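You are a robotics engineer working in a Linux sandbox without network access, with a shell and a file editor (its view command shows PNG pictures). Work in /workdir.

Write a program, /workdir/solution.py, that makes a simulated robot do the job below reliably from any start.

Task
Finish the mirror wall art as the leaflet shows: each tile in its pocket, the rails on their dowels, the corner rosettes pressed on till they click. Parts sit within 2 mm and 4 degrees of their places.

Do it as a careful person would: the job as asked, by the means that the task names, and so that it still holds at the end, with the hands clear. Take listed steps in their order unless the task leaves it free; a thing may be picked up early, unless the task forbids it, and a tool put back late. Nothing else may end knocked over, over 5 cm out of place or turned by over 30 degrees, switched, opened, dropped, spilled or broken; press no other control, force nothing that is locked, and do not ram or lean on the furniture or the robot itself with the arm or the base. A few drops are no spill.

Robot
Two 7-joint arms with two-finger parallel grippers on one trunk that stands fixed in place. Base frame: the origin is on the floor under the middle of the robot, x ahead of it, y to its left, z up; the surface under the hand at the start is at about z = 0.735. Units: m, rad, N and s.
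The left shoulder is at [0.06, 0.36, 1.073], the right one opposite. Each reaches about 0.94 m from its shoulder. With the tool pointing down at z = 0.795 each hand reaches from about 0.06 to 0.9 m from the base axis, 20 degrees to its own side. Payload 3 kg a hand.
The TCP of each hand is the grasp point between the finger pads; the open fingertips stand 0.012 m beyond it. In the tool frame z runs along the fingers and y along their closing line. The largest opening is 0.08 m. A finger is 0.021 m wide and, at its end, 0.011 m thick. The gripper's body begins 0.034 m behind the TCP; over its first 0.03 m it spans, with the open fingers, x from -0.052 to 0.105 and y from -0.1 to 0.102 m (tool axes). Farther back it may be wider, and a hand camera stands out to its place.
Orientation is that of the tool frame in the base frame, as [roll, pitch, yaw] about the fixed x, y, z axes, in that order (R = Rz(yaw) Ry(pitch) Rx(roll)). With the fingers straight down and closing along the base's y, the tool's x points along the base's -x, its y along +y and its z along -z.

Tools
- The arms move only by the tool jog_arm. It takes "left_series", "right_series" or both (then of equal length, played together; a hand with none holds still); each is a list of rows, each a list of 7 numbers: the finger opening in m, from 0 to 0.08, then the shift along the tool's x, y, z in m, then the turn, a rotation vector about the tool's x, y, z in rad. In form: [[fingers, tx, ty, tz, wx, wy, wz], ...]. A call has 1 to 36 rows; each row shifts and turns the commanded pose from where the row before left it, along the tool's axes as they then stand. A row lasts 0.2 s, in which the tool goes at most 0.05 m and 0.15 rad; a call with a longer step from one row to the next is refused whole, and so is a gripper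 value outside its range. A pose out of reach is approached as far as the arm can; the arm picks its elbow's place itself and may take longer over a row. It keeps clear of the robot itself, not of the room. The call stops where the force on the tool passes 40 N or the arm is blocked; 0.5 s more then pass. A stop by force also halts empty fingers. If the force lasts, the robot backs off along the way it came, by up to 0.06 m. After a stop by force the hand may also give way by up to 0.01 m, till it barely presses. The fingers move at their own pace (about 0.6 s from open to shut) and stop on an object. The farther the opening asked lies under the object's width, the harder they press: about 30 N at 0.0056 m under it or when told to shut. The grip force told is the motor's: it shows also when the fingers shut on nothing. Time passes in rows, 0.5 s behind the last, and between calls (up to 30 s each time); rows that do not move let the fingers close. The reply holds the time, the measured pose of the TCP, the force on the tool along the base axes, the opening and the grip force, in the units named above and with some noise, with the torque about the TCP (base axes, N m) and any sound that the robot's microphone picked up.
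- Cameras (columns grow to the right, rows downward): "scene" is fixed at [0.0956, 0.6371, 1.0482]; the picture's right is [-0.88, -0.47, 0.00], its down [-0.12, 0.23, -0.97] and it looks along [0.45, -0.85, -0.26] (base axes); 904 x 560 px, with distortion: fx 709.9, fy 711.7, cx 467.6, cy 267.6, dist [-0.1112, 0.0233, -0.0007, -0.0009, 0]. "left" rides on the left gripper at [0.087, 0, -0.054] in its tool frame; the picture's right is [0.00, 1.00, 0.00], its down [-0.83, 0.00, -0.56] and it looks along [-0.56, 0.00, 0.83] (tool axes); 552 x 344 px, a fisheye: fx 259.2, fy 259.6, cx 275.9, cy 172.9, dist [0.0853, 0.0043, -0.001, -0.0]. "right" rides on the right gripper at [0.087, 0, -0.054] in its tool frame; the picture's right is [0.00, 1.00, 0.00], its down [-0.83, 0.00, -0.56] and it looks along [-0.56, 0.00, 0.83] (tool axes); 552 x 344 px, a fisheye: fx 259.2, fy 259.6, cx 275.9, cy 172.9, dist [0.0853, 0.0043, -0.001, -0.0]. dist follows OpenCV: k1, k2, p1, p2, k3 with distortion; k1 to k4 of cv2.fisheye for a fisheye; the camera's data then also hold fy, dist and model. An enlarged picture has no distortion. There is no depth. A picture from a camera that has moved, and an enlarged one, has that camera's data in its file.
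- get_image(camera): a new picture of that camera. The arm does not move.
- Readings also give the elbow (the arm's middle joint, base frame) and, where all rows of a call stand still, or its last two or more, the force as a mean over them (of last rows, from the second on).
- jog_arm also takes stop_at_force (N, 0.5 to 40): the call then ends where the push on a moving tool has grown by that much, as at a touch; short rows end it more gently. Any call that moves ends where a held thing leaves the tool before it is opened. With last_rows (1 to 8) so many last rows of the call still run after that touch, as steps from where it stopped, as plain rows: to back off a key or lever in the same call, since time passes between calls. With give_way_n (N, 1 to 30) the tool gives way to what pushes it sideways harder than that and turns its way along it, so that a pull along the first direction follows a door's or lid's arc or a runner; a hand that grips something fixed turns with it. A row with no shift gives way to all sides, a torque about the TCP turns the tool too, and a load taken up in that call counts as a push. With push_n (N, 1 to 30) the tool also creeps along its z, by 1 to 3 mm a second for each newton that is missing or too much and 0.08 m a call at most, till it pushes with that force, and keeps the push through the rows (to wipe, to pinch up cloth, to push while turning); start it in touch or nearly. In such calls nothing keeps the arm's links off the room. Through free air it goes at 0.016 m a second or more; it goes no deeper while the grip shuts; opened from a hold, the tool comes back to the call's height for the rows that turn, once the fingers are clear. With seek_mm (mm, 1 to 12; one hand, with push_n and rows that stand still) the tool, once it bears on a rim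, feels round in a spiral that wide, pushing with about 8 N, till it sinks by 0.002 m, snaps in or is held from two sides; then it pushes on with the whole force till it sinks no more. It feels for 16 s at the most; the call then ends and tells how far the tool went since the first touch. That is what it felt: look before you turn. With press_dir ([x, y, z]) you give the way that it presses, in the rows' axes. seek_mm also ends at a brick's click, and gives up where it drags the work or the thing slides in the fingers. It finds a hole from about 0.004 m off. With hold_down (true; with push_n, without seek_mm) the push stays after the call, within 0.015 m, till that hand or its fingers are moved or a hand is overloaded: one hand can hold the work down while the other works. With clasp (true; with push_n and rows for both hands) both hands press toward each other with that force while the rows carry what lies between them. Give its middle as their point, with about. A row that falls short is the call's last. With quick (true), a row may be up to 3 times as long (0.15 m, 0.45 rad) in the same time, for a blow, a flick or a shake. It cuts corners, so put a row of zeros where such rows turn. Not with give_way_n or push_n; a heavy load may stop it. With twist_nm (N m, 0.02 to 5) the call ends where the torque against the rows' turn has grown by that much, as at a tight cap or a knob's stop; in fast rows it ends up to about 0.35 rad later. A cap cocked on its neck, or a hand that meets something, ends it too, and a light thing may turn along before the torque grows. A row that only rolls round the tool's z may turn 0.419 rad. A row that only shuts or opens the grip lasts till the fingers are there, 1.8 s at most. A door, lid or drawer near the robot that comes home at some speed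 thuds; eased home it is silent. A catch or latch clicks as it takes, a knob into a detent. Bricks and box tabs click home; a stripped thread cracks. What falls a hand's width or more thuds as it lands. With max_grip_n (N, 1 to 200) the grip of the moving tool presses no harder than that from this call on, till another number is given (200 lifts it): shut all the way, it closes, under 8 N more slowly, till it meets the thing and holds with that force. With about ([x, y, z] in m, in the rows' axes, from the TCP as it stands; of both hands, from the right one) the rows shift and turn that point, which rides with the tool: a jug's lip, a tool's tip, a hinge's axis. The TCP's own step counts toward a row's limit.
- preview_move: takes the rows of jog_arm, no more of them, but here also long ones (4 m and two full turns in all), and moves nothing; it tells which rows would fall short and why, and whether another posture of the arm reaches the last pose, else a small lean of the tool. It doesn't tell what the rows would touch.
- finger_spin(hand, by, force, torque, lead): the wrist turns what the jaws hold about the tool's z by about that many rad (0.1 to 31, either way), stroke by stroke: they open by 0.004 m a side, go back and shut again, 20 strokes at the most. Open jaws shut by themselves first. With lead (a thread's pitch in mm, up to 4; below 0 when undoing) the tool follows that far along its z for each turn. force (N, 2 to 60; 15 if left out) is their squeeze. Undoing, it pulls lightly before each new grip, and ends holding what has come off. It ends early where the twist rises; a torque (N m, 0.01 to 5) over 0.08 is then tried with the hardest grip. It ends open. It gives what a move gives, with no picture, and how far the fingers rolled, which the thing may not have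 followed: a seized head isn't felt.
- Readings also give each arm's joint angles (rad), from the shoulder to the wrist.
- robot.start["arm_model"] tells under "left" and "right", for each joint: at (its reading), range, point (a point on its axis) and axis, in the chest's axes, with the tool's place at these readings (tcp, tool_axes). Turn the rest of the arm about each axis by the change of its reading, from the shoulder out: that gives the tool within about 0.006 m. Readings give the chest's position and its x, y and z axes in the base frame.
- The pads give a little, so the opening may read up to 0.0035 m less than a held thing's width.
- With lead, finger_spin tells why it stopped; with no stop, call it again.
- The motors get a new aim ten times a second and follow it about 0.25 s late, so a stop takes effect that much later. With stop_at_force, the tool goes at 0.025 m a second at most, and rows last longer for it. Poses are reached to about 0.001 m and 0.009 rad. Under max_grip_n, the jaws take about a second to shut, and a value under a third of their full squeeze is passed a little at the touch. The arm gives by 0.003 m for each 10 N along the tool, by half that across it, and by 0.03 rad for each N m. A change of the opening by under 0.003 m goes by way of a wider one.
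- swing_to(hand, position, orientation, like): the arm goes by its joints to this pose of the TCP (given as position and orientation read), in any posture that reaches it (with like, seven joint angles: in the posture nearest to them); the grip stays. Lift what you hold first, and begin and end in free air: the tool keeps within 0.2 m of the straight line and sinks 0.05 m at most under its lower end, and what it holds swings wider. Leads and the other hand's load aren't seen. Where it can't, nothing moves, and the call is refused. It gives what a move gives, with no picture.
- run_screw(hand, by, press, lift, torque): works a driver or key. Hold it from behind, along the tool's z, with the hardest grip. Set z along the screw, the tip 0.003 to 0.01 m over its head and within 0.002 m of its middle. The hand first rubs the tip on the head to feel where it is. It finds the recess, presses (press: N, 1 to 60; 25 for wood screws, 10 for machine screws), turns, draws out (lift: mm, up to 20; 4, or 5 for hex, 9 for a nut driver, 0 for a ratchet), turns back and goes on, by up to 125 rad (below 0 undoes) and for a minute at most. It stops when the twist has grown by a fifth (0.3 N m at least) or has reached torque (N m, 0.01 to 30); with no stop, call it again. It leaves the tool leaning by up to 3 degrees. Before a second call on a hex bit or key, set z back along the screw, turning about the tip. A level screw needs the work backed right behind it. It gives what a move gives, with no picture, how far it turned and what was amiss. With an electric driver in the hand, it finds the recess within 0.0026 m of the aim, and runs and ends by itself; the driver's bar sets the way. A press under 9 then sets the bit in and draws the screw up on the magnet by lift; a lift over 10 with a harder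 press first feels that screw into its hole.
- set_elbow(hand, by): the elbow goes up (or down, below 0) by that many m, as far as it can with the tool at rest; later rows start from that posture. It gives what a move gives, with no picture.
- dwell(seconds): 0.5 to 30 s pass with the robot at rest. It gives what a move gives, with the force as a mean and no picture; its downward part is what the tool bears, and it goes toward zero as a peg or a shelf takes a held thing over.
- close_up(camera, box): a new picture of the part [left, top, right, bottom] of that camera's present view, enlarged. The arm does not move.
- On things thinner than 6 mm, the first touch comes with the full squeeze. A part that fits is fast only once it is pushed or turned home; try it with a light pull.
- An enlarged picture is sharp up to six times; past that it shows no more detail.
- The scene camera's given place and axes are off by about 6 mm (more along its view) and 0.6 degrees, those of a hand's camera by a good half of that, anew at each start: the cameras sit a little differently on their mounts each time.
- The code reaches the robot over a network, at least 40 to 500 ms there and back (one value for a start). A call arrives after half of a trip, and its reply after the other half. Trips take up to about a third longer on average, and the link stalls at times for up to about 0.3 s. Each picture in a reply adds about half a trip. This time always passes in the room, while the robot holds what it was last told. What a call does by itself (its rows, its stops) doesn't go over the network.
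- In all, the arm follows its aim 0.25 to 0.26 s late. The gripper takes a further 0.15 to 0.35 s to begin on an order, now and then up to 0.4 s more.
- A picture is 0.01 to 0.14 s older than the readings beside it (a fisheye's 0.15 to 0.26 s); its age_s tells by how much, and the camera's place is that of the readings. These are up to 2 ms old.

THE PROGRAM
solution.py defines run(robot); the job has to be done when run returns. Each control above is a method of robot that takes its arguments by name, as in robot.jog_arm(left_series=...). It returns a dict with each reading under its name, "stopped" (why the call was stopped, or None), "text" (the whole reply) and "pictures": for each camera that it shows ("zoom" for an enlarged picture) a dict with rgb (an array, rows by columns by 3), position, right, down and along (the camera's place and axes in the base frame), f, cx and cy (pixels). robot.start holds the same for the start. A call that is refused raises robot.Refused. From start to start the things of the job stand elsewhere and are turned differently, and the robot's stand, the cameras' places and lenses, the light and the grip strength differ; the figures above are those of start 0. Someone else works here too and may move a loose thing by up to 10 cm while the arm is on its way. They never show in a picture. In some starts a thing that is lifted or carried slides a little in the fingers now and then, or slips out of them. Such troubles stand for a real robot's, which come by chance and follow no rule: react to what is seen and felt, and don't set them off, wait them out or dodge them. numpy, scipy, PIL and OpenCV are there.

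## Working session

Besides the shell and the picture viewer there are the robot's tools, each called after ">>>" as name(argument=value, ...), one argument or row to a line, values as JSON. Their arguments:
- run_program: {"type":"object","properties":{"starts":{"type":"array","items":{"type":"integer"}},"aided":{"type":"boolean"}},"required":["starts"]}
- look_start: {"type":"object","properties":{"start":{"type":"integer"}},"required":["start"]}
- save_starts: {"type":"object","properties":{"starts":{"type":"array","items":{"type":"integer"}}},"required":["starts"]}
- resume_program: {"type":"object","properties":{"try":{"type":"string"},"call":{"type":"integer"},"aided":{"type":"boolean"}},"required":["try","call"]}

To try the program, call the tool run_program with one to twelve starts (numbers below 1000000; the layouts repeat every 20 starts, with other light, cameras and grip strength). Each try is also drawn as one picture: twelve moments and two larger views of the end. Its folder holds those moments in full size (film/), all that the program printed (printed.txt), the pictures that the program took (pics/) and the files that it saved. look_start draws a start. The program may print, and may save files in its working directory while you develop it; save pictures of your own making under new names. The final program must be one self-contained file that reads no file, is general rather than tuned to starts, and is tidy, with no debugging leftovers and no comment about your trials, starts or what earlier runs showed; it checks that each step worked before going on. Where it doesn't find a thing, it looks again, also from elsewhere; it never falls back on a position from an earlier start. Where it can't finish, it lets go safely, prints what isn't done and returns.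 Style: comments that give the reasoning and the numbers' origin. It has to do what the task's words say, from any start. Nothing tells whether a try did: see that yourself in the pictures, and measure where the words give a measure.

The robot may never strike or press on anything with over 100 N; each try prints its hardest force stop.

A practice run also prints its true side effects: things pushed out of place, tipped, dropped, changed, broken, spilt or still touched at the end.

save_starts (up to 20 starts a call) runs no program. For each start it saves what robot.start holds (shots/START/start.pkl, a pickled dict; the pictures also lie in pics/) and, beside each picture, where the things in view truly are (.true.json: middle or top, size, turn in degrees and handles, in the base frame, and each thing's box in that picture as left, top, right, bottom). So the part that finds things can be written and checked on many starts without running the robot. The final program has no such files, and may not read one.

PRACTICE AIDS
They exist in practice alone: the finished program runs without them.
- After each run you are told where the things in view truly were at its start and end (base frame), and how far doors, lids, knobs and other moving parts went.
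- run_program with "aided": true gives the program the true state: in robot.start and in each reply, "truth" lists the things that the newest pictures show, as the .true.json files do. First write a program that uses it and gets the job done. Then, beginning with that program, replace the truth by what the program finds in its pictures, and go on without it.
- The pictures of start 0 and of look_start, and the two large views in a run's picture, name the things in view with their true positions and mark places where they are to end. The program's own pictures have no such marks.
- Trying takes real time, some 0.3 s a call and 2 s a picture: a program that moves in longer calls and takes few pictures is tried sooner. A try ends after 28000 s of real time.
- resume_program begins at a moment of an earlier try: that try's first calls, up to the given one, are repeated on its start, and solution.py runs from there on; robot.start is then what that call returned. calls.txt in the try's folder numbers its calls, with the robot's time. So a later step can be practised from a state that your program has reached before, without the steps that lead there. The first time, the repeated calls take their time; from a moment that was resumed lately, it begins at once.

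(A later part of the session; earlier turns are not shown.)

>>> run_program(
  starts=[60,61,63,64,65,67,69,70,75,76,77,79],
  aided=true,
)

```text
start 60: the program ran to its end; ended at 824 s after 473 calls; force stops 0; side effects: none; picture: runs/035_start60/film.png
truly, at the start (base frame, m): painted art panel middle [0.496, -0.216, 0.745], turned 87.0 degrees; gold mirror tile middle [0.769, 0.035, 0.742], turned 25.0 degrees; black mirror tile middle [0.544, 0.107, 0.742], turned 154.0 degrees; silver mirror tile middle [0.538, 0.032, 0.742], turned -12.0 degrees; silver mirror tile middle [0.641, 0.139, 0.742], turned 71.0 degrees; gold mirror tile middle [0.364, 0.021, 0.742], turned -7.0 degrees; silver mirror tile middle [0.429, 0.11, 0.742], turned 172.0 degrees; black mirror tile middle [0.606, -0.013, 0.742], turned -86.0 degrees; black mirror tile middle [0.345, -0.056, 0.742], turned 98.0 degrees; silver mirror tile middle [0.461, 0.212, 0.742], turned 128.0 degrees; gold mirror tile middle [0.445, 0.019, 0.742], turned 39.0 degrees; long frame rail middle [0.479, -0.412, 0.746], turned -178.0 degrees; long frame rail middle [0.506, -0.463, 0.746], turned 0.0 degrees; short frame rail middle [0.489, -0.528, 0.746], turned 5.0 degrees; short frame rail middle [0.444, -0.598, 0.746], turned -163.0 degrees; corner rosette middle [0.68, -0.032, 0.754], turned -91.0 degrees
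truly, at the end (base frame, m): painted art panel middle [0.496, -0.216, 0.745], turned 87.0 degrees; gold mirror tile middle [0.465, -0.294, 0.758], turned 98.0 degrees; black mirror tile middle [0.459, -0.258, 0.758], turned 99.0 degrees; silver mirror tile middle [0.452, -0.212, 0.758], turned 99.0 degrees; silver mirror tile middle [0.508, -0.292, 0.758], turned 98.0 degrees; gold mirror tile middle [0.499, -0.244, 0.758], turned 99.0 degrees; silver mirror tile middle [0.491, -0.19, 0.758], turned 99.0 degrees; black mirror tile middle [0.484, -0.146, 0.758], turned 99.0 degrees; black mirror tile middle [0.541, -0.227, 0.758], turned 98.0 degrees; silver mirror tile middle [0.534, -0.18, 0.758], turned 99.0 degrees; gold mirror tile middle [0.528, -0.142, 0.758], turned 99.0 degrees; long frame rail middle [0.399, -0.21, 0.755], turned -93.0 degrees; long frame rail middle [0.591, -0.222, 0.755], turned 87.0 degrees; short frame rail middle [0.488, -0.352, 0.755], turned -3.0 degrees; short frame rail middle [0.504, -0.08, 0.755], turned 176.0 degrees; corner rosette middle [0.408, -0.075, 0.763], turned -96.0 degrees
The wall art is finished.

start 61: the program ran to its end; ended at 1119 s after 598 calls; force stops 0; side effects: none; picture: runs/035_start61/film.png
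truly, at the start (base frame, m): painted art panel middle [0.415, -0.267, 0.745], turned -93.0 degrees; gold mirror tile middle [0.424, 0.177, 0.742], turned -62.0 degrees; black mirror tile middle [0.584, 0.0, 0.742], turned -149.0 degrees; silver mirror tile middle [0.719, 0.025, 0.742], turned 3.0 degrees; silver mirror tile middle [0.347, 0.128, 0.742], turned 58.0 degrees; gold mirror tile middle [0.442, -0.042, 0.742], turned 76.0 degrees; silver mirror tile middle [0.448, 0.098, 0.742], turned -109.0 degrees; black mirror tile middle [0.599, -0.108, 0.742], turned 162.0 degrees; black mirror tile middle [0.612, 0.095, 0.742], turned 164.0 degrees; silver mirror tile middle [0.375, 0.043, 0.742], turned -31.0 degrees; gold mirror tile middle [0.334, -0.058, 0.742], turned -149.0 degrees; long frame rail middle [0.524, -0.459, 0.746], turned 177.0 degrees; long frame rail middle [0.401, -0.521, 0.746], turned 178.0 degrees; short frame rail middle [0.388, -0.579, 0.746], turned 8.0 degrees; short frame rail middle [0.466, -0.654, 0.746], turned -161.0 degrees; corner rosette middle [0.511, -0.038, 0.754], turned 111.0 degrees
truly, at the end (base frame, m): painted art panel middle [0.415, -0.267, 0.745], turned -93.0 degrees; gold mirror tile middle [0.445, -0.189, 0.758], turned -81.0 degrees; black mirror tile middle [0.45, -0.227, 0.758], turned -81.0 degrees; silver mirror tile middle [0.458, -0.271, 0.758], turned -81.0 degrees; silver mirror tile middle [0.402, -0.191, 0.758], turned -81.0 degrees; gold mirror tile middle [0.41, -0.239, 0.758], turned -82.0 degrees; silver mirror tile middle [0.42, -0.294, 0.758], turned -81.0 degrees; black mirror tile middle [0.427, -0.338, 0.758], turned -81.0 degrees; black mirror tile middle [0.37, -0.258, 0.758],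 turned -81.0 degrees; silver mirror tile middle [0.377, -0.304, 0.758], turned -81.0 degrees; gold mirror tile middle [0.383, -0.342, 0.758], turned -81.0 degrees; long frame rail middle [0.511, -0.272, 0.755], turned -93.0 degrees; long frame rail middle [0.319, -0.263, 0.755], turned -93.0 degrees; short frame rail middle [0.407, -0.404, 0.755], turned -3.0 degrees; short frame rail middle [0.422, -0.131, 0.755], turned 177.0 degrees; corner rosette middle [0.504, -0.408, 0.763], turned 64.0 degrees
Looking again: the black tile 55 x 24 has been moved.
The wall art is finished.

start 63: the program ran to its end; ended at 904 s after 503 calls; force stops 0; side effects: none; picture: runs/035_start63/film.png
truly, at the start (base frame, m): painted art panel middle [0.528, -0.231, 0.745], turned 86.0 degrees; gold mirror tile middle [0.533, 0.242, 0.742], turned -162.0 degrees; black mirror tile middle [0.619, 0.003, 0.742], turned 15.0 degrees; silver mirror tile middle [0.831, 0.017, 0.742], turned 41.0 degrees; silver mirror tile middle [0.428, 0.094, 0.742], turned -88.0 degrees; gold mirror tile middle [0.448, -0.015, 0.742], turned 34.0 degrees; silver mirror tile middle [0.404, 0.223, 0.742], turned 113.0 degrees; black mirror tile middle [0.492, 0.162, 0.742], turned 2.0 degrees; black mirror tile middle [0.518, 0.073, 0.742], turned 4.0 degrees; silver mirror tile middle [0.707, 0.068, 0.742], turned 29.0 degrees; gold mirror tile middle [0.732, -0.094, 0.742], turned -89.0 degrees; long frame rail middle [0.526, -0.422, 0.746], turned -2.0 degrees; long frame rail middle [0.518, -0.469, 0.746], turned -4.0 degrees; short frame rail middle [0.474, -0.538, 0.746], turned -2.0 degrees; short frame rail middle [0.486, -0.597, 0.746], turned -7.0 degrees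; corner rosette middle [0.588, 0.081, 0.754], turned -92.0 degrees
truly, at the end (base frame, m): painted art panel middle [0.528, -0.232, 0.745], turned 86.0 degrees; gold mirror tile middle [0.496, -0.31, 0.758], turned 99.0 degrees; black mirror tile middle [0.492, -0.273, 0.758], turned 98.0 degrees; silver mirror tile middle [0.485, -0.227, 0.758], turned 98.0 degrees; silver mirror tile middle [0.539, -0.307, 0.758], turned 99.0 degrees; gold mirror tile middle [0.531, -0.26, 0.758], turned 98.0 degrees; silver mirror tile middle [0.523, -0.206, 0.758], turned 99.0 degrees; black mirror tile middle [0.516, -0.161, 0.758], turned 98.0 degrees; black mirror tile middle [0.573, -0.242, 0.758], turned 98.0 degrees; silver mirror tile middle [0.565, -0.195, 0.758], turned 98.0 degrees; gold mirror tile middle [0.56, -0.156, 0.758], turned 99.0 degrees; long frame rail middle [0.432, -0.226, 0.755], turned 87.0 degrees; long frame rail middle [0.623, -0.237, 0.755], turned 87.0 degrees; short frame rail middle [0.52, -0.368, 0.755], turned -4.0 degrees; short frame rail middle [0.536, -0.096, 0.755], turned -3.0 degrees; corner rosette middle [0.44, -0.09, 0.763], turned -96.0 degrees
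The wall art is finished.

start 64: the program ran to its end; ended at 1621 s after 740 calls; force stops 1, the hardest at 40 N; side effects: none; picture: runs/035_start64/film.png
truly, at the start (base frame, m): painted art panel middle [0.355, -0.243, 0.745], turned -87.0 degrees; gold mirror tile middle [0.607, 0.153, 0.742], turned 65.0 degrees; black mirror tile middle [0.513, -0.06, 0.742], turned -76.0 degrees; silver mirror tile middle [0.479, 0.216, 0.742], turned -27.0 degrees; silver mirror tile middle [0.29, 0.064, 0.742], turned 80.0 degrees; gold mirror tile middle [0.285, -0.013, 0.742], turned -89.0 degrees; silver mirror tile middle [0.417, 0.018, 0.742], turned -55.0 degrees; black mirror tile middle [0.347, 0.188, 0.742], turned -111.0 degrees; black mirror tile middle [0.505, 0.152, 0.742], turned 35.0 degrees; silver mirror tile middle [0.429, 0.164, 0.742], turned -9.0 degrees; gold mirror tile middle [0.349, -0.006, 0.742], turned -88.0 degrees; long frame rail middle [0.361, -0.434, 0.746], turned 3.0 degrees; long frame rail middle [0.422, -0.508, 0.746], turned -1.0 degrees; short frame rail middle [0.312, -0.623, 0.746], turned 3.0 degrees; short frame rail middle [0.428, -0.563, 0.746], turned 5.0 degrees; corner rosette middle [0.578, -0.104, 0.754], turned -129.0 degrees
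truly, at the end (base frame, m): painted art panel middle [0.355, -0.243, 0.745], turned -87.0 degrees; gold mirror tile middle [0.377, -0.161, 0.758], turned -75.0 degrees; black mirror tile middle [0.387, -0.198, 0.758], turned -74.0 degrees; silver mirror tile middle [0.399, -0.242, 0.758], turned -74.0 degrees; silver mirror tile middle [0.334, -0.169, 0.758], turned -75.0 degrees; gold mirror tile middle [0.347, -0.216, 0.758], turned -75.0 degrees; silver mirror tile middle [0.363, -0.269, 0.758], turned -75.0 degrees; black mirror tile middle [0.374, -0.31, 0.758], turned -75.0 degrees; black mirror tile middle [0.31, -0.237, 0.758], turned -75.0 degrees; silver mirror tile middle [0.323, -0.285, 0.758], turned -75.0 degrees; gold mirror tile middle [0.333, -0.321, 0.758], turned -75.0 degrees; long frame rail middle [0.452, -0.238, 0.755], turned 93.0 degrees; long frame rail middle [0.259, -0.248, 0.755], turned -87.0 degrees; short frame rail middle [0.363, -0.379, 0.755], turned 3.0 degrees; short frame rail middle [0.398, -0.457, 0.744], turned -3.0 degrees; corner rosette middle [0.578, -0.104, 0.754], turned -129.0 degrees
Looking again: the left arm stopped in row 7 (left hand): the force on the tool passed its limit at 40 N (the readings are from after the stop); the commanded pose is now the measured one.
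Looking again: the short rail has slipped out of the hand.
Looking again: the right arm can't change its posture (it found no way there; nothing moved).
Looking again: no part for step 5 is found.
Looking again: the short rail has been moved.
Looking again: the short rail has been moved.
Looking again: the short rail has been moved.
Looking again: the short rail has been moved.
Looking again: the short rail has been moved.
Looking again: the short rail has been moved.
Looking again: the short rail has been moved.
Looking again: the short rail has been moved.
Not done: short rail, rosette, rosette, rosette, rosette

start 65: the program ran to its end; ended at 1106 s after 573 calls; force stops 0; side effects: none; picture: runs/035_start65/film.png
truly, at the start (base frame, m): painted art panel middle [0.525, -0.23, 0.745], turned -90.0 degrees; gold mirror tile middle [0.656, 0.037, 0.742], turned -180.0 degrees; black mirror tile middle [0.605, 0.192, 0.742], turned -70.0 degrees; silver mirror tile middle [0.409, -0.031, 0.742], turned 23.0 degrees; silver mirror tile middle [0.421, 0.202, 0.742], turned -11.0 degrees; gold mirror tile middle [0.545, -0.018, 0.742], turned 108.0 degrees; silver mirror tile middle [0.562, 0.123, 0.742], turned 74.0 degrees; black mirror tile middle [0.428, 0.054, 0.742], turned 96.0 degrees; black mirror tile middle [0.377, -0.158, 0.742], turned 100.0 degrees; silver mirror tile middle [0.485, 0.051, 0.742], turned 82.0 degrees; gold mirror tile middle [0.714, 0.102, 0.742], turned -5.0 degrees; long frame rail middle [0.509, -0.421, 0.746], turned 3.0 degrees; long frame rail middle [0.595, -0.467, 0.746], turned -1.0 degrees; short frame rail middle [0.572, -0.512, 0.746], turned 5.0 degrees; short frame rail middle [0.505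, -0.562, 0.746], turned 5.0 degrees; corner rosette middle [0.704, -0.172, 0.754], turned 40.0 degrees
truly, at the end (base frame, m): painted art panel middle [0.524, -0.23, 0.745], turned -90.0 degrees; gold mirror tile middle [0.55, -0.151, 0.758], turned -78.0 degrees; black mirror tile middle [0.558, -0.186, 0.758], turned -78.0 degrees; silver mirror tile middle [0.567, -0.232, 0.758], turned -78.0 degrees; silver mirror tile middle [0.508, -0.156, 0.758], turned -78.0 degrees; gold mirror tile middle [0.519, -0.202, 0.758], turned -77.0 degrees; silver mirror tile middle [0.531, -0.256, 0.758], turned -78.0 degrees; black mirror tile middle [0.54, -0.299, 0.758], turned -78.0 degrees; black mirror tile middle [0.479, -0.223, 0.758], turned -78.0 degrees; silver mirror tile middle [0.489, -0.269, 0.758], turned -78.0 degrees; gold mirror tile middle [0.497, -0.307, 0.758], turned -78.0 degrees; long frame rail middle [0.428, -0.23, 0.755], turned 90.0 degrees; long frame rail middle [0.621, -0.229, 0.755], turned 90.0 degrees; short frame rail middle [0.525, -0.366, 0.755], turned 0.0 degrees; short frame rail middle [0.523, -0.094, 0.755], turned 0.0 degrees; corner rosette middle [0.62, -0.093, 0.763], turned 41.0 degrees
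Looking again: something is in the way of the fingers at the gold tile 47 x 20.
The wall art is finished.

start 67: the program ran to its end; ended at 1140 s after 537 calls; force stops 0; side effects: none; picture: runs/035_start67/film.png
truly, at the start (base frame, m): painted art panel middle [0.425, -0.227, 0.745], turned -84.0 degrees; gold mirror tile middle [0.592, 0.179, 0.742], turned -171.0 degrees; black mirror tile middle [0.444, 0.017, 0.742], turned -140.0 degrees; silver mirror tile middle [0.425, 0.16, 0.742], turned 29.0 degrees; silver mirror tile middle [0.306, 0.116, 0.742], turned 93.0 degrees; gold mirror tile middle [0.33, 0.034, 0.742], turned -11.0 degrees; silver mirror tile middle [0.523, 0.081, 0.742], turned 148.0 degrees; black mirror tile middle [0.536, 0.008, 0.742], turned -26.0 degrees; black mirror tile middle [0.399, 0.094, 0.742], turned 172.0 degrees; silver mirror tile middle [0.394, -0.037, 0.742], turned -174.0 degrees; gold mirror tile middle [0.702, 0.12, 0.742], turned -159.0 degrees; long frame rail middle [0.403, -0.425, 0.746], turned -3.0 degrees; long frame rail middle [0.428, -0.489, 0.746], turned 1.0 degrees; short frame rail middle [0.383, -0.529, 0.746], turned 0.0 degrees; short frame rail middle [0.441, -0.585, 0.746], turned 5.0 degrees; corner rosette middle [0.62, -0.109, 0.754], turned -26.0 degrees
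truly, at the end (base frame, m): painted art panel middle [0.424, -0.227, 0.745], turned -84.0 degrees; gold mirror tile middle [0.442, -0.146, 0.758], turned -72.0 degrees; black mirror tile middle [0.453, -0.18, 0.758], turned -72.0 degrees; silver mirror tile middle [0.468, -0.224, 0.758], turned -72.0 degrees; silver mirror tile middle [0.4, -0.156, 0.758], turned -72.0 degrees; gold mirror tile middle [0.416, -0.2, 0.758], turned -72.0 degrees; silver mirror tile middle [0.433, -0.252, 0.758], turned -71.0 degrees; black mirror tile middle [0.447, -0.294, 0.758], turned -72.0 degrees; black mirror tile middle [0.378, -0.225, 0.758], turned -72.0 degrees; silver mirror tile middle [0.393, -0.27, 0.758], turned -72.0 degrees; gold mirror tile middle [0.405, -0.306, 0.758], turned -72.0 degrees; long frame rail middle [0.52, -0.216, 0.755], turned 96.0 degrees; long frame rail middle [0.329, -0.238, 0.755], turned 96.0 degrees; short frame rail middle [0.439, -0.363, 0.755], turned 6.0 degrees; short frame rail middle [0.409, -0.092, 0.755], turned 6.0 degrees; corner rosette middle [0.535, -0.352, 0.763], turned -61.0 degrees
Looking again: the rosette has been moved.
The wall art is finished.

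start 69: the program ran to its end; ended at 1118 s after 586 calls; force stops 0; side effects: none; picture: runs/035_start69/film.png
truly, at the start (base frame, m): painted art panel middle [0.436, -0.238, 0.745], turned -90.0 degrees; gold mirror tile middle [0.494, 0.201, 0.742], turned -105.0 degrees; black mirror tile middle [0.5, 0.004, 0.742], turned 122.0 degrees; silver mirror tile middle [0.535, 0.131, 0.742], turned 180.0 degrees; silver mirror tile middle [0.328, 0.162, 0.742], turned -111.0 degrees; gold mirror tile middle [0.358, 0.052, 0.742], turned 98.0 degrees; silver mirror tile middle [0.433, 0.165, 0.742], turned -53.0 degrees; black mirror tile middle [0.59, 0.053, 0.742], turned 40.0 degrees; black mirror tile middle [0.558, 0.22, 0.742], turned 107.0 degrees; silver mirror tile middle [0.427, -0.029, 0.742], turned -157.0 degrees; gold mirror tile middle [0.611, -0.051, 0.742], turned 176.0 degrees; long frame rail middle [0.415, -0.421, 0.746], turned -3.0 degrees; long frame rail middle [0.421, -0.484, 0.746], turned 6.0 degrees; short frame rail middle [0.431, -0.612, 0.746], turned 177.0 degrees; short frame rail middle [0.444, -0.549, 0.746], turned 10.0 degrees; corner rosette middle [0.596, -0.128, 0.754], turned -16.0 degrees
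truly, at the end (base frame, m): painted art panel middle [0.437, -0.238, 0.745], turned -90.0 degrees; gold mirror tile middle [0.462, -0.157, 0.758], turned -78.0 degrees; black mirror tile middle [0.471, -0.194, 0.758], turned -78.0 degrees; silver mirror tile middle [0.48, -0.239, 0.758], turned -78.0 degrees; silver mirror tile middle [0.42, -0.163, 0.758], turned -78.0 degrees; gold mirror tile middle [0.432, -0.21, 0.758], turned -78.0 degrees; silver mirror tile middle [0.443, -0.264, 0.758], turned -77.0 degrees; black mirror tile middle [0.453, -0.306, 0.758], turned -78.0 degrees; black mirror tile middle [0.392, -0.231, 0.758], turned -78.0 degrees; silver mirror tile middle [0.402, -0.278, 0.758], turned -78.0 degrees; gold mirror tile middle [0.41, -0.315, 0.758], turned -78.0 degrees; long frame rail middle [0.533, -0.238, 0.755], turned 90.0 degrees; long frame rail middle [0.341, -0.238, 0.755], turned 90.0 degrees; short frame rail middle [0.439, -0.454, 0.744], turned 178.0 degrees; short frame rail middle [0.438, -0.374, 0.755], turned 0.0 degrees; corner rosette middle [0.596, -0.128, 0.754], turned -16.0 degrees
Looking again: the short rail has slipped out of the hand.
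Looking again: the short rail has been moved.
Looking again: the short rail has been moved.
Looking again: the short rail has been moved.
Looking again: the short rail has been moved.
Looking again: the short rail has been moved.
Looking again: the short rail has been moved.
Looking again: the short rail has been moved.
Not done: short rail, rosette, rosette, rosette, rosette

start 70: the program ran to its end; ended at 973 s after 542 calls; force stops 0; side effects: none; picture: runs/035_start70/film.png
truly, at the start (base frame, m): painted art panel middle [0.563, -0.287, 0.745], turned -89.0 degrees; gold mirror tile middle [0.473, 0.12, 0.742], turned -74.0 degrees; black mirror tile middle [0.538, 0.09, 0.742], turned -20.0 degrees; silver mirror tile middle [0.548, 0.177, 0.742], turned -85.0 degrees; silver mirror tile middle [0.491, 0.016, 0.742], turned 89.0 degrees; gold mirror tile middle [0.47, -0.066, 0.742], turned -89.0 degrees; silver mirror tile middle [0.488, 0.205, 0.742], turned 62.0 degrees; black mirror tile middle [0.698, 0.066, 0.742], turned 4.0 degrees; black mirror tile middle [0.639, -0.034, 0.742], turned 3.0 degrees; silver mirror tile middle [0.778, 0.094, 0.742], turned 160.0 degrees; gold mirror tile middle [0.717, -0.016, 0.742], turned -145.0 degrees; long frame rail middle [0.582, -0.47, 0.746], turned -3.0 degrees; long frame rail middle [0.586, -0.523, 0.746], turned 0.0 degrees; short frame rail middle [0.593, -0.58, 0.746], turned 10.0 degrees; short frame rail middle [0.517, -0.633, 0.746], turned 178.0 degrees; corner rosette middle [0.551, 0.027, 0.754], turned 34.0 degrees
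truly, at the end (base frame, m): painted art panel middle [0.563, -0.287, 0.745], turned -89.0 degrees; gold mirror tile middle [0.587, -0.207, 0.758], turned -76.0 degrees; black mirror tile middle [0.597, -0.244, 0.758], turned -77.0 degrees; silver mirror tile middle [0.608, -0.29, 0.758], turned -76.0 degrees; silver mirror tile middle [0.546, -0.213, 0.758], turned -76.0 degrees; gold mirror tile middle [0.558, -0.26, 0.758], turned -77.0 degrees; silver mirror tile middle [0.57, -0.313, 0.758], turned -75.0 degrees; black mirror tile middle [0.58, -0.354, 0.758], turned -77.0 degrees; black mirror tile middle [0.518, -0.281, 0.758], turned -76.0 degrees; silver mirror tile middle [0.528, -0.325, 0.76], turned -75.0 degrees; gold mirror tile middle [0.538, -0.365, 0.758], turned -77.0 degrees; long frame rail middle [0.468, -0.29, 0.755], turned 91.0 degrees; long frame rail middle [0.66, -0.285, 0.755], turned 92.0 degrees; short frame rail middle [0.567, -0.423, 0.755], turned 1.0 degrees; short frame rail middle [0.56, -0.151, 0.755], turned -178.0 degrees; corner rosette middle [0.464, -0.154, 0.763], turned 35.0 degrees
Looking again: the gold tile 47 x 20 has been moved.
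The wall art is finished.

start 75: the program ran to its end; ended at 1107 s after 516 calls; force stops 0; side effects: none; picture: runs/035_start75/film.png
truly, at the start (base frame, m): painted art panel middle [0.411, -0.207, 0.745], turned -91.0 degrees; gold mirror tile middle [0.518, 0.198, 0.742], turned 128.0 degrees; black mirror tile middle [0.604, -0.288, 0.742], turned -82.0 degrees; silver mirror tile middle [0.442, 0.145, 0.742], turned 83.0 degrees; silver mirror tile middle [0.385, 0.044, 0.742], turned 87.0 degrees; gold mirror tile middle [0.327, 0.143, 0.742], turned -15.0 degrees; silver mirror tile middle [0.617, 0.028, 0.742], turned -147.0 degrees; black mirror tile middle [0.57, -0.099, 0.742], turned -104.0 degrees; black mirror tile middle [0.336, 0.244, 0.742], turned -162.0 degrees; silver mirror tile middle [0.32, -0.009, 0.742], turned 129.0 degrees; gold mirror tile middle [0.524, 0.102, 0.742], turned -117.0 degrees; long frame rail middle [0.443, -0.427, 0.746], turned -3.0 degrees; long frame rail middle [0.434, -0.472, 0.746], turned 0.0 degrees; short frame rail middle [0.441, -0.517, 0.746], turned -8.0 degrees; short frame rail middle [0.41, -0.589, 0.746], turned 0.0 degrees; corner rosette middle [0.581, -0.373, 0.754], turned 9.0 degrees
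truly, at the end (base frame, m): painted art panel middle [0.411, -0.206, 0.745], turned -91.0 degrees; gold mirror tile middle [0.438, -0.128, 0.758], turned -79.0 degrees; black mirror tile middle [0.446, -0.164, 0.758], turned -79.0 degrees; silver mirror tile middle [0.455, -0.209, 0.758], turned -79.0 degrees; silver mirror tile middle [0.396, -0.131, 0.758], turned -79.0 degrees; gold mirror tile middle [0.406, -0.178, 0.758], turned -79.0 degrees; silver mirror tile middle [0.417, -0.232, 0.758], turned -79.0 degrees; black mirror tile middle [0.425, -0.275, 0.758], turned -79.0 degrees; black mirror tile middle [0.366, -0.199, 0.758], turned -79.0 degrees; silver mirror tile middle [0.374, -0.245, 0.758], turned -79.0 degrees; gold mirror tile middle [0.382, -0.283, 0.758], turned -79.0 degrees; long frame rail middle [0.507, -0.209, 0.755], turned 89.0 degrees; long frame rail middle [0.315, -0.205, 0.755], turned 89.0 degrees; short frame rail middle [0.408, -0.342, 0.755], turned -1.0 degrees; short frame rail middle [0.414, -0.071, 0.755], turned -1.0 degrees; corner rosette middle [0.318, -0.069, 0.763], turned 53.0 degrees
Looking again: the long rail has slipped out of the hand.
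The wall art is finished.

start 76: the program ran to its end; ended at 1095 s after 644 calls; force stops 0; side effects: none; picture: runs/035_start76/film.png
truly, at the start (base frame, m): painted art panel middle [0.466, -0.294, 0.745], turned -92.0 degrees; gold mirror tile middle [0.498, 0.103, 0.742], turned -87.0 degrees; black mirror tile middle [0.351, -0.057, 0.742], turned 97.0 degrees; silver mirror tile middle [0.443, 0.118, 0.742], turned 118.0 degrees; silver mirror tile middle [0.562, 0.104, 0.742], turned 22.0 degrees; gold mirror tile middle [0.487, -0.028, 0.742], turned 175.0 degrees; silver mirror tile middle [0.403, 0.008, 0.742], turned 53.0 degrees; black mirror tile middle [0.742, -0.018, 0.742], turned 56.0 degrees; black mirror tile middle [0.371, 0.11, 0.742], turned -100.0 degrees; silver mirror tile middle [0.657, -0.216, 0.742], turned 120.0 degrees; gold mirror tile middle [0.361, 0.181, 0.742], turned -31.0 degrees; long frame rail middle [0.482, -0.475, 0.746], turned 0.0 degrees; long frame rail middle [0.493, -0.512, 0.746], turned 0.0 degrees; short frame rail middle [0.325, -0.483, 0.746], turned -91.0 degrees; short frame rail middle [0.429, -0.601, 0.746], turned 149.0 degrees; corner rosette middle [0.653, -0.292, 0.754], turned 134.0 degrees
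truly, at the end (base frame, m): painted art panel middle [0.466, -0.294, 0.745], turned -91.0 degrees; gold mirror tile middle [0.493, -0.215, 0.758], turned -79.0 degrees; black mirror tile middle [0.5, -0.252, 0.758], turned -79.0 degrees; silver mirror tile middle [0.509, -0.297, 0.758], turned -79.0 degrees; silver mirror tile middle [0.451, -0.219, 0.758], turned -79.0 degrees; gold mirror tile middle [0.46, -0.267, 0.758], turned -79.0 degrees; silver mirror tile middle [0.47, -0.321, 0.758], turned -79.0 degrees; black mirror tile middle [0.48, -0.362, 0.758], turned -79.0 degrees; black mirror tile middle [0.421, -0.287, 0.758], turned -79.0 degrees; silver mirror tile middle [0.429, -0.332, 0.758], turned -79.0 degrees; gold mirror tile middle [0.437, -0.37, 0.758], turned -79.0 degrees; long frame rail middle [0.561, -0.296, 0.755], turned 89.0 degrees; long frame rail middle [0.369, -0.293, 0.755], turned 89.0 degrees; short frame rail middle [0.468, -0.158, 0.755], turned -1.0 degrees; short frame rail middle [0.464, -0.43, 0.755], turned 179.0 degrees; corner rosette middle [0.559, -0.432, 0.763], turned 133.0 degrees
Looking again: the rosette does not go in.
The wall art is finished.

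start 77: the program ran to its end; ended at 923 s after 544 calls; force stops 0; side effects: none; picture: runs/035_start77/film.png
truly, at the start (base frame, m): painted art panel middle [0.401, -0.202, 0.745], turned -87.0 degrees; gold mirror tile middle [0.492, 0.141, 0.742], turned 2.0 degrees; black mirror tile middle [0.594, -0.06, 0.742], turned -57.0 degrees; silver mirror tile middle [0.332, 0.199, 0.742], turned -112.0 degrees; silver mirror tile middle [0.308, -0.007, 0.742], turned -9.0 degrees; gold mirror tile middle [0.387, 0.087, 0.742], turned -116.0 degrees; silver mirror tile middle [0.59, 0.097, 0.742], turned -95.0 degrees; black mirror tile middle [0.679, 0.136, 0.742], turned 137.0 degrees; black mirror tile middle [0.415, 0.167, 0.742], turned -106.0 degrees; silver mirror tile middle [0.556, 0.208, 0.742], turned 81.0 degrees; gold mirror tile middle [0.511, 0.07, 0.742], turned -112.0 degrees; long frame rail middle [0.447, -0.431, 0.746], turned 0.0 degrees; long frame rail middle [0.447, -0.47, 0.746], turned 2.0 degrees; short frame rail middle [0.492, -0.517, 0.746], turned 2.0 degrees; short frame rail middle [0.361, -0.578, 0.746], turned -14.0 degrees; corner rosette middle [0.581, -0.135, 0.754], turned 75.0 degrees
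truly, at the end (base frame, m): painted art panel middle [0.401, -0.202, 0.745], turned -87.0 degrees; gold mirror tile middle [0.423, -0.121, 0.758], turned -75.0 degrees; black mirror tile middle [0.433, -0.158, 0.758], turned -76.0 degrees; silver mirror tile middle [0.444, -0.203, 0.758], turned -75.0 degrees; silver mirror tile middle [0.381, -0.128, 0.758], turned -75.0 degrees; gold mirror tile middle [0.394, -0.175, 0.758], turned -75.0 degrees; silver mirror tile middle [0.408, -0.228, 0.758], turned -75.0 degrees; black mirror tile middle [0.419, -0.27, 0.758], turned -75.0 degrees; black mirror tile middle [0.354, -0.198, 0.758], turned -75.0 degrees; silver mirror tile middle [0.367, -0.244, 0.758], turned -75.0 degrees; gold mirror tile middle [0.376, -0.281, 0.758], turned -75.0 degrees; long frame rail middle [0.497, -0.197, 0.755], turned 93.0 degrees; long frame rail middle [0.304, -0.208, 0.755], turned 93.0 degrees; short frame rail middle [0.408, -0.338, 0.755], turned 3.0 degrees; short frame rail middle [0.394, -0.066, 0.755], turned 3.0 degrees; corner rosette middle [0.489, -0.062, 0.763], turned 78.0 degrees
The wall art is finished.

start 79: the program ran to its end; ended at 865 s after 471 calls; force stops 0; side effects: none; picture: runs/035_start79/film.png
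truly, at the start (base frame, m): painted art panel middle [0.493, -0.232, 0.745], turned -87.0 degrees; gold mirror tile middle [0.626, 0.044, 0.742], turned -26.0 degrees; black mirror tile middle [0.651, -0.213, 0.742], turned 150.0 degrees; silver mirror tile middle [0.628, 0.206, 0.742], turned 120.0 degrees; silver mirror tile middle [0.413, 0.242, 0.742], turned 41.0 degrees; gold mirror tile middle [0.437, -0.014, 0.742], turned 69.0 degrees; silver mirror tile middle [0.513, 0.062, 0.742], turned -58.0 degrees; black mirror tile middle [0.687, -0.031, 0.742], turned -5.0 degrees; black mirror tile middle [0.425, 0.118, 0.742], turned -47.0 degrees; silver mirror tile middle [0.517, 0.224, 0.742], turned 57.0 degrees; gold mirror tile middle [0.534, -0.021, 0.742], turned 67.0 degrees; long frame rail middle [0.507, -0.421, 0.746], turned -4.0 degrees; long frame rail middle [0.515, -0.485, 0.746], turned 2.0 degrees; short frame rail middle [0.53, -0.531, 0.746], turned -3.0 degrees; short frame rail middle [0.521, -0.591, 0.746], turned -13.0 degrees; corner rosette middle [0.627, 0.128, 0.754], turned -93.0 degrees
truly, at the end (base frame, m): painted art panel middle [0.493, -0.232, 0.745], turned -87.0 degrees; gold mirror tile middle [0.514, -0.151, 0.758], turned -76.0 degrees; black mirror tile middle [0.524, -0.187, 0.758], turned -75.0 degrees; silver mirror tile middle [0.536, -0.232, 0.758], turned -75.0 degrees; silver mirror tile middle [0.473, -0.159, 0.758], turned -75.0 degrees; gold mirror tile middle [0.486, -0.204, 0.758], turned -75.0 degrees; silver mirror tile middle [0.5, -0.259, 0.758], turned -75.0 degrees; black mirror tile middle [0.512, -0.301, 0.758], turned -75.0 degrees; black mirror tile middle [0.448, -0.227, 0.758], turned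 -75.0 degrees; silver mirror tile middle [0.459, -0.274, 0.758], turned -75.0 degrees; gold mirror tile middle [0.469, -0.309, 0.758], turned -75.0 degrees; long frame rail middle [0.397, -0.237, 0.755], turned 93.0 degrees; long frame rail middle [0.589, -0.227, 0.755], turned 93.0 degrees; short frame rail middle [0.5, -0.368, 0.755], turned 3.0 degrees; short frame rail middle [0.486, -0.096, 0.755], turned 2.0 degrees; corner rosette middle [0.404, -0.372, 0.763], turned -135.0 degrees
The wall art is finished.
```

```bash
cd /workdir; for s in 64 69 75; do echo == $s; grep -B12 -A14 "left the tool" runs/035_start$s/log.txt | grep -v "fit v.* panel\|state\|park\| room " | cut -c1-190 | head -30; done
```

```text
== 64
824s c379 lean 0.3 4.0 [[0.428, -0.563, 0.746], 5.0, 0]
824s c379 drag right <short rail 0.88 [0.428, -0.563]> [429.9, -581.6, 764.8, 95.0] 0.03 [-0.009, 0.1, 0.0]
834s c382     lower 15.0 3 -> False 13.9 [-0.5, -0.6, 0.4]
844s c385   dragged [[0.421, -0.464, 0.746], 5.0, 0]
849s c388  inspect v80 <short rail 0.85 [0.421, -0.464]> True [420.9, -464.4, 734.9, -174.8] []
858s c390    swing [1.1, -0.4, -0.8, 2.5, -0.4, 0.9, 0.3] -> [-0.7, -0.4, 0.9, 2.5, 0.4, 1.0, -0.7] off 0.06
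858s c391 take right <short rail 0.85 [0.421, -0.464]> [0.0, 0.0, 25.6, -0.0] 0.03
862s c393     fit v81 short rail 0.854 [-0.0, -0.2, 0.0, -0.0, -0.0, -0.0]
867s c395     lower 22.1 6 -> False 21.8 [0.0, -0.2, 0.2]
871s c398   held [-0.4, 0.0, 25.2] lean 0.005 0.017 37.3
871s c398 insert right seat13 [347.8, -107.8, 744.0, -176.7]
874s c399    STOP stopped in row 10 (right hand): the held thing left the tool; the commanded pose is now the measured one [375.9, -244.7, 820.7, -176.1] 0.0
874s c399 TROUBLE the short rail has slipped out of the hand
878s c401 survey
916s c419  inspect v89 <short rail 0.53 [0.398, -0.455]> False [398.4, -454.9, 734.9, 177.1] []
923s c421    swing [-0.6, -0.4, 0.9, 2.5, 0.4, 0.9, -0.3] -> [-0.9, -0.6, 1.1, 2.5, 0.6, 1.1, -1.2] off 0.069
927s c424  inspect v90 <None 0.53 [0.398, -0.455]> True [398.4, -454.9, 734.9, 177.1] []
933s c427  inspect v91 <short rail 0.78 [0.312, -0.623]> True [312.2, -623.0, 735.2, -176.7] []
940s c428 TROUBLE the right arm can't change its posture (it found no way there; nothing moved)
940s c428 survey
== 69
696s c374 lean 0.95 -0.606 [[0.431, -0.612, 0.746], 177.0, 0]
696s c374 drag right <short rail 0.92 [0.431, -0.613]> [430.6, -618.4, 765.6, -93.5] 0.03 [0.006, 0.1, 0.0]
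711s c378     lower 15.0 3 -> True 10.2 [0.2, 0.3, -0.1]
721s c381   dragged [[0.438, -0.514, 0.746], 176.0, 0]
729s c384  inspect v73 <short rail 0.88 [0.438, -0.515]> True [438.0, -514.7, 735.1, 175.9] []
735s c386    swing [1.0, -0.3, -0.7, 2.5, -0.3, 0.9, 0.9] -> [0.8, -0.3, -0.5, 2.5, -0.2, 0.9, -0.2] off 0.024
735s c387 take right <short rail 0.88 [0.438, -0.515]> [0.0, 0.0, 25.6, -0.0] 0.03
740s c389     fit v74 short rail 0.86 [-0.0, -0.1, 0.0, -0.0, -0.0, 0.0]
744s c391     lower 21.9 6 -> False 20.9 [-0.1, -1.2, -0.4]
746s c393   held [0.5, 0.0, 25.3] lean 0.003 0.017 28.9
746s c393 insert right seat13 [437.0, -101.7, 744.0, -179.8]
748s c394    STOP stopped in row 7 (right hand): the held thing left the tool; the commanded pose is now the measured one [437.0, -417.8, 821.0, 176.5] 0.0
748s c394 TROUBLE the short rail has slipped out of the hand
752s c396 survey
789s c414  inspect v82 <short rail 0.58 [0.434, -0.55]> False [433.8, -550.0, 735.0, 177.4] []
793s c417  inspect v83 <short rail 0.58 [0.433, -0.554]> True [433.3, -554.3, 735.1, 177.8] []
800s c419    swing [0.9, -0.4, -0.7, 2.5, -0.3, 0.9, 0.2] -> [0.7, -0.3, -0.5, 2.5, -0.2, 0.9, 1.3] off 0.056
800s c420 lean 0.3 4.0 [[0.434, -0.552, 0.744], 178.0, 90]
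800s c420 drag right <short rail 0.58 [0.433, -0.554]> [432.6, -572.7, 764.7, 87.8] 0.03 [0.004, 0.1, 0.0]
812s c424     lower 15.0 3 -> False 15.0 [0.0, -0.6, -0.1]
821s c427   dragged [[0.439, -0.454, 0.744], 178.0, 90]
== 75
578s c265   push True [-0.1, 0.1, -0.3, -0.1, 0.4, 0.0]
585s c270     fit v60 black tile 55 x 24 0.73 [0.0, -0.1, 0.0, 0.0, -0.0, 0.4]
585s c270   check ['seat7'] True
592s c273  inspect v61 <long rail 1.02 [0.443, -0.427]> True [443.4, -427.3, 735.0, 176.9] [[0.89, 'short rail']]
592s c274 take right <long rail 1.02 [0.443, -0.427]> [0.0, 0.0, 25.6, -0.0] 0.03
598s c276     fit v62 long rail 0.925 [-0.0, -0.5, 0.0, -0.0, -0.0, -0.0]
602s c278     lower 21.9 6 -> False 20.7 [0.3, -0.4, -0.1]
607s c281   held [-0.2, 0.0, 24.8] lean 0.003 0.017 37.5
607s c281 insert right seat10 [507.0, -208.7, 744.0, -91.2]
609s c282    STOP stopped in row 8 (right hand): the held thing left the tool; the commanded pose is now the measured one [459.4, -366.5, 819.7, -157.6] 0.0
609s c282 TROUBLE the long rail has slipped out of the hand
613s c284 survey
654s c302  inspect v70 <long rail 1.02 [0.444, -0.415]> True [443.5, -414.8, 734.9, 179.1] [[0.89, 'short rail']]
654s c303 take right <long rail 1.02 [0.444, -0.415]> [0.0, 0.0, 25.6, -0.0] 0.03
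659s c305     fit v71 long rail 0.938 [-0.0, -0.2, 0.0, -0.0, -0.0, -0.0]
664s c307     lower 22.1 6 -> False 22.7 [0.8, -0.3, 1.6]
667s c309   held [-0.4, 0.0, 26.0] lean 0.003 0.017 37.4
667s c309 insert right seat10 [506.8, -208.9, 744.0, -91.2]
672s c311     fit v72 long rail 0.825 [0.0, 0.0, 0.0, 0.0, -0.0, -0.1]
```

View /workdir/runs/035_start69/film.png

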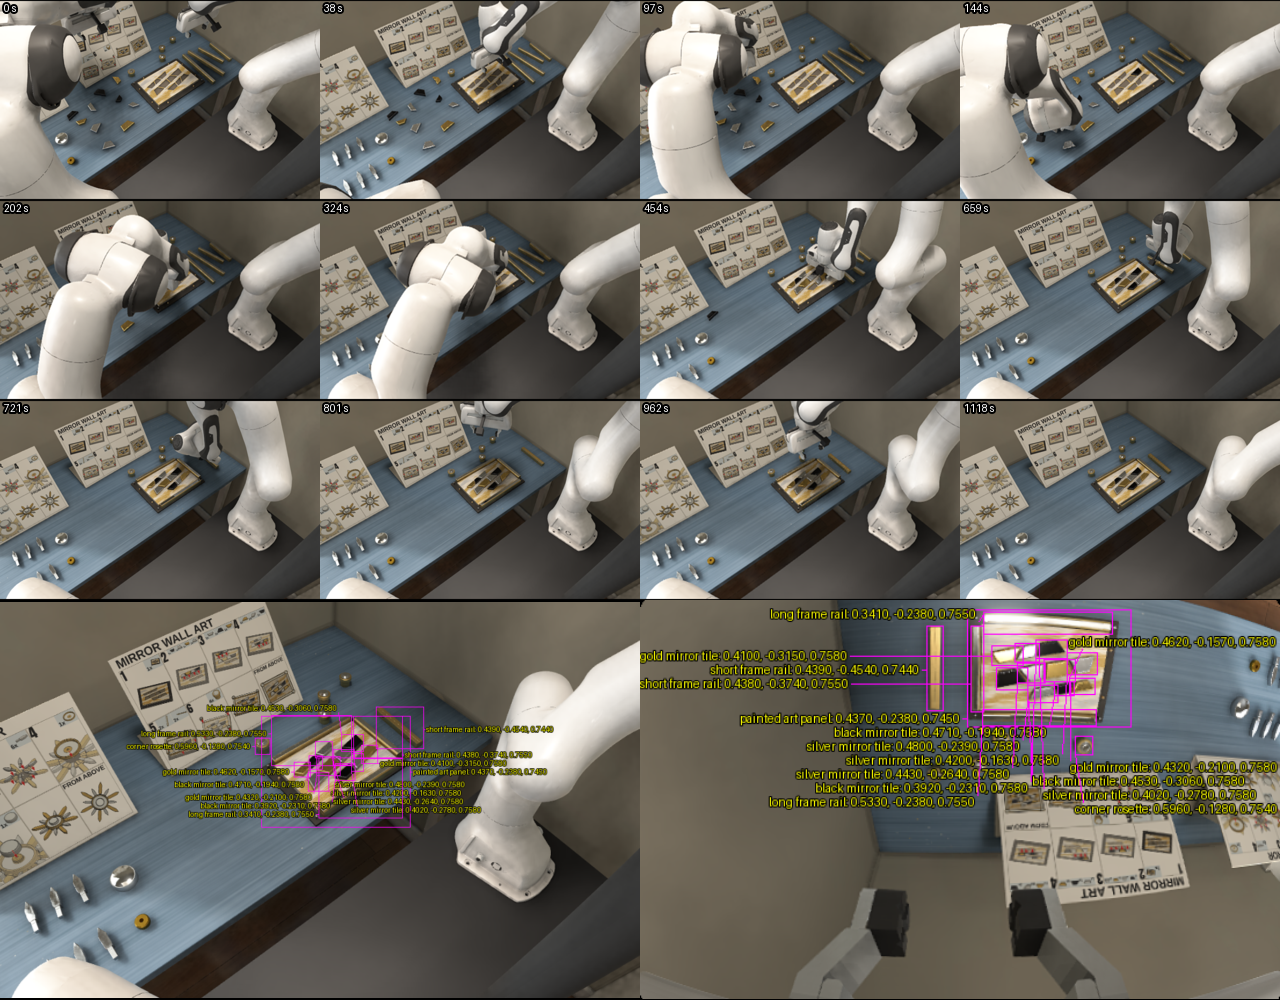

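```bash
cd /workdir; grep -A22 "take .*silver tile 45" runs/035_start70/log.txt | grep -v "state\|park\| room " | cut -c1-150 | tail -24; echo; grep -B2 -A1 "push \|TROUBLE" runs/035_start76/log.txt | grep -B30 -A3 TROUBLE | grep -v "^--" | cut -c1-130 | tail -32; grep -h "push " runs/035*/log.txt | awk '{print $4}' | sort | uniq -c
```

```text
535s c285 take right <silver tile 45 x 24 0.82 [0.738, 0.081]> [5.0, 0.0, 21.0, -180.0] 0.036
544s c287     fit v66 silver tile 45 x 24 0.826 [0.7, 0.4, -0.0, -0.0, 0.0, 0.1]
552s c292     lower 22.4 6 -> False 21.7 [-0.4, -1.1, 0.0]
556s c296   held [-0.0, -0.0, 21.9] lean 0.251 0.023 24.1
556s c296 insert right seat8 [528.3, -324.6, 751.0, -76.3]
566s c299     fit v67 silver tile 45 x 24 0.814 [-0.2, -0.1, -0.0, 0.0, 0.0, 0.1]
566s c299     fit v67 panel 0.831 [0.5, -0.5, -0.0, -0.0, 0.0, -0.0]
566s c299     fit v67 panel 0.832 [0.5, -0.5, -0.0, -0.0, -0.0, -0.0]
570s c301     lower 8.0 4 -> True 1.9 [-0.7, 0.5, 0.7]
572s c302     lower 6.1 7 -> True 0.6 [-0.5, -0.2, 1.7]
572s c303     fit v68 silver tile 45 x 24 0.732 [1.9, 0.0, -0.0, -0.0, 0.0, -0.6]
572s c303   push False [-1.1, 1.0, 5.0, 0.1, 0.1, 0.1]
574s c305     fit v69 silver tile 45 x 24 0.844 [0.3, -0.0, 0.0, 0.0, 0.0, 0.0]
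574s c305     fit v69 silver tile 45 x 24 0.865 [-0.1, -0.0, 0.3, -0.0, 0.5, 0.0]
574s c305     fit v69 panel 0.8 [-0.4, -0.0, 0.0, -0.0, 0.0, -0.0]
574s c305     fit v69 panel 0.801 [-0.4, -0.0, 0.0, -0.0, 0.0, -0.0]
578s c307     lower 8.1 4 -> True 2.3 [-0.2, 0.2, 1.1]
579s c308     lower 5.8 7 -> True 1.1 [0.6, -0.4, 0.6]
579s c309     fit v70 silver tile 45 x 24 0.724 [2.3, 0.0, -0.0, 0.0, 0.0, -0.7]
579s c309   push False [-0.3, 0.8, 4.2, 0.1, 0.1, -0.4]
581s c311     fit v71 silver tile 45 x 24 0.853 [-0.3, 0.0, 0.0, -0.0, 0.0, 0.0]
581s c311     fit v71 silver tile 45 x 24 0.856 [-0.4, 0.0, 0.2, -0.0, 0.1, 0.0]
581s c311     fit v71 panel 0.807 [0.3, -0.0, -0.0, -0.0, 0.0, -0.0]

845s c501   push False [1.7, 1.0, 20.7, 0.5, -0.2, -0.1]
847s c503     fit v96 rosette 0.707 [-0.6, 0.0, -0.0, -0.0, -0.0, -0.0]
853s c507     lower 25.2 4 -> True 14.0 [0.3, -0.5, -0.6]
855s c508     lower 11.2 7 -> True 0.0 [-0.3, 0.8, 0.6]
855s c508   push False [1.4, -2.1, 11.2, -0.0, -0.3, -0.0]
857s c510     fit v97 rosette 0.669 [-1.4, 0.1, -0.0, -0.0, -0.0, -0.0]
863s c513     lower 25.0 4 -> True 13.8 [-0.2, 0.4, -0.8]
865s c514     lower 11.2 7 -> True 0.0 [-0.9, -0.2, -0.1]
865s c514   push False [3.9, 0.0, 11.2, -0.0, -0.0, -0.1]
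866s c516     fit v98 rosette 0.635 [-1.0, 0.0, -0.0, -0.0, -0.0, -0.0]
871s c519     lower 24.4 4 -> True 3.3 [0.0, 0.6, 0.4]
872s c520     lower 21.1 7 -> True 0.0 [0.0, 0.4, 0.9]
872s c520   push False [-3.3, 0.8, 21.1, 0.1, 0.2, -0.2]
874s c522     fit v99 rosette 0.724 [-0.0, -0.0, -0.0, -0.0, 0.0, -0.0]
880s c524     lower 25.0 4 -> True 13.6 [0.7, -0.4, 0.6]
881s c525     lower 11.4 7 -> True 0.0 [0.2, 0.2, 0.7]
881s c525   push False [6.8, 0.7, 11.4, 0.2, -0.2, 0.0]
883s c527     fit v100 rosette 0.683 [-0.9, -0.0, -0.0, -0.0, -0.0, -0.0]
889s c532     lower 24.6 4 -> True 3.4 [-0.8, -0.6, 0.0]
891s c533     lower 21.2 7 -> True 0.2 [-0.6, 0.6, 1.0]
891s c533   push False [-6.3, 1.0, 21.0, -0.2, 0.1, -0.1]
892s c535     fit v101 rosette 0.657 [-0.0, -0.0, 0.0, -0.0, 0.0, -0.0]
892s c535     fit v101 panel 0.743 [-0.1, -0.3, 0.0, -0.0, 0.0, -0.1]
892s c535     fit v101 panel 0.743 [-0.1, -0.3, 0.0, -0.0, 0.0, -0.1]
892s c535 TROUBLE the rosette does not go in
892s c535 set_down right [652.5, -292.2, 734.8, -0.0]
980s c589    heard snap
     55 False
    206 True
```

```bash
cd /workdir; grep -B9 -A1 "TROUBLE some" runs/035_start65/log.txt | grep -v "state\|park\| room " | cut -c1-170; echo; grep -B8 -A3 "STOP.*40 N" runs/035_start64/log.txt | grep -v "state\|park\| room " | cut -c1-250; echo; for d in runs/035*; do echo $(basename $d) $(grep "insert\|push " $d/log.txt | awk '{ if ($3=="insert") printf " %s%s:", substr($4,1,1), substr($5,5); else printf "%s", ($4=="True"?"+":"x")}'); done
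```

```text
328s c155     fit v37 panel 0.881 [0.1, -0.1, -0.0, -0.0, 0.0, 0.1]
328s c155     fit v37 panel 0.881 [0.1, -0.1, -0.0, -0.0, 0.0, 0.1]
328s c155     fit v37 silver tile 53 x 30 0.747 [0.2, -0.1, -0.0, 0.0, -0.0, 0.0]
328s c155   check ['seat0'] True
333s c158  inspect v38 <gold tile 47 x 20 0.74 [0.656, 0.037]> True [656.5, 37.1, 734.8, -179.6] [[0.48, 'black tile 40 x 20']]
333s c159 take right <gold tile 47 x 20 0.74 [0.656, 0.037]> [0.0, 0.0, 21.0, -0.0] 0.032
339s c161     fit v39 gold tile 47 x 20 0.81 [-0.3, 0.3, 0.0, -0.0, -0.0, -0.1]
346s c165     lower 22.5 6 -> True 18.3 [-0.4, 0.0, -0.6]
346s c165 TROUBLE something is in the way of the fingers at the gold tile 47 x 20
350s c167 survey

340s c174     fit v42 panel 0.755 [0.1, 0.1, -0.0, 0.0, 0.0, -0.1]
340s c174     fit v42 black tile 40 x 20 0.828 [0.6, -0.1, 0.0, -0.0, -0.0, 0.5]
340s c174   check ['seat5'] True
361s c176    swing [0.5, -0.3, -0.2, 2.5, -0.1, 0.9, -0.2] -> [1.0, -0.4, -0.7, 2.5, -0.3, 0.9, 1.4] off 0.089
361s c177 lean 0.3 -0.401 [[0.607, 0.153, 0.742], 65.0, 0]
361s c177 drag left <gold tile 47 x 20 0.78 [0.607, 0.152]> [617.9, 154.4, 763.4, -80.8] 0.0 [-0.071, -0.025, 0.0]
374s c180     lower 20.0 2 -> True 14.7 [0.3, -0.2, 0.0]
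377s c181    STOP stopped in row 7 (left hand): the force on the tool passed its limit at 40 N (the readings are from after the stop); the commanded pose is now the mea [618.0, 154.1, 765.6, -80.9] 0.003
377s c181 TROUBLE the left arm stopped in row 7 (left hand): the force on the tool passed its limit at 40 N (the readings are from after the stop); the commanded pose is now the measured one
380s c183 survey

035_start60 r0:+ r3:+ r2:+ r1:+ r4:+ r6:x+ r5:+ r9:+ r7:+ r8:+ r10:x+ r11:+ r13:+ r12:+ r14:+ r15:+ r16:+ r17:+
035_start61 r3:x+ r2:+ r1:+ r0:+ r4:+ r5:xxxxx+ r6:+ r9:x+ r8:x+ r7:+ r10:+ r11:+ r12:+ r13:xxx+ r16:x+ r17:+ r14:+ r15:+
035_start63 l3:+ r1:+ r0:+ r2:+ r5:+ r4:+ r6:+ l8:+ r7:+ r9:+ r10:+ r11:+ r13:+ r12:+ r17:+ r16:+ r14:+ r15:+
035_start64 l1:+ l2:+ l3:+ l0:x+ l6:+ l5:+ r4:+ l8:+ l9:+ l7:+ r10:+ l11:+ r13: r12:+
035_start65 r3:xx+ r1:+ r2:+ r0:+ r4:+ l5:+ r6:+ r7:xxxxx+ r8:+ r9:+ r11:+ r10:+ r12:+ r13:+ r14:+ r16:+ r15:x+ r17:+
035_start67 l3:+ l0:+ l2:+ l1:+ l6:+ l5:+ r4:+ r8:+ r7:+ r9:+ r10:+ r11:+ r12:+ r13:x+ r17:+ r14:+ r16:+ r15:+
035_start69 l3:+ l2:+ l0:+ l1:+ l6:+ l5:+ l4:+ l8:+ r9:x+ r7:+ r10:+ r11:+ r12:+ r13:
035_start70 r3:+ r1:+ r0:+ r2:+ r5:x+ r6:+ r4:+ r9:+ r7:+ r8:xxx+ r11:+ r10:x+ r12:+ r13:+ r16:+ r15:+ r17:+ r14:x+
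035_start75 l2:+ l3:+ l0:+ l1:+ l6:+ r4:+ r5:+ r9:+ l8:+ r7:+ r10: r10:+ r11:+ r12:xxx+ r13:xxx+ r17:+ r16:+ r14:+ l15:+
035_start76 r2:+ r0:xxx+ r3:+ r1:+ r5:+ r6:+ r4:+ r8:+ r7:+ r9:+ r13:+ r10:+ r11:+ r12:+ r14:x+ r16:xxxxxxxxxx r16:+ r17:+ l15:+
035_start77 l2:x+ l0:+ l1:+ r3:+ r6:+ r5:+ r4:+ r7:+ r9:+ r8:+ r10:+ r11:+ r12:+ r13:+ r17:+ r16:+ r14:+ r15:+
035_start79 r3:x+ r1:+ r0:+ r2:x+ r4:+ l6:+ r5:+ r7:+ r8:+ r9:+ r11:x+ r10:+ r12:+ r13:+ r15:+ r17:+ r14:+ r16:+
```

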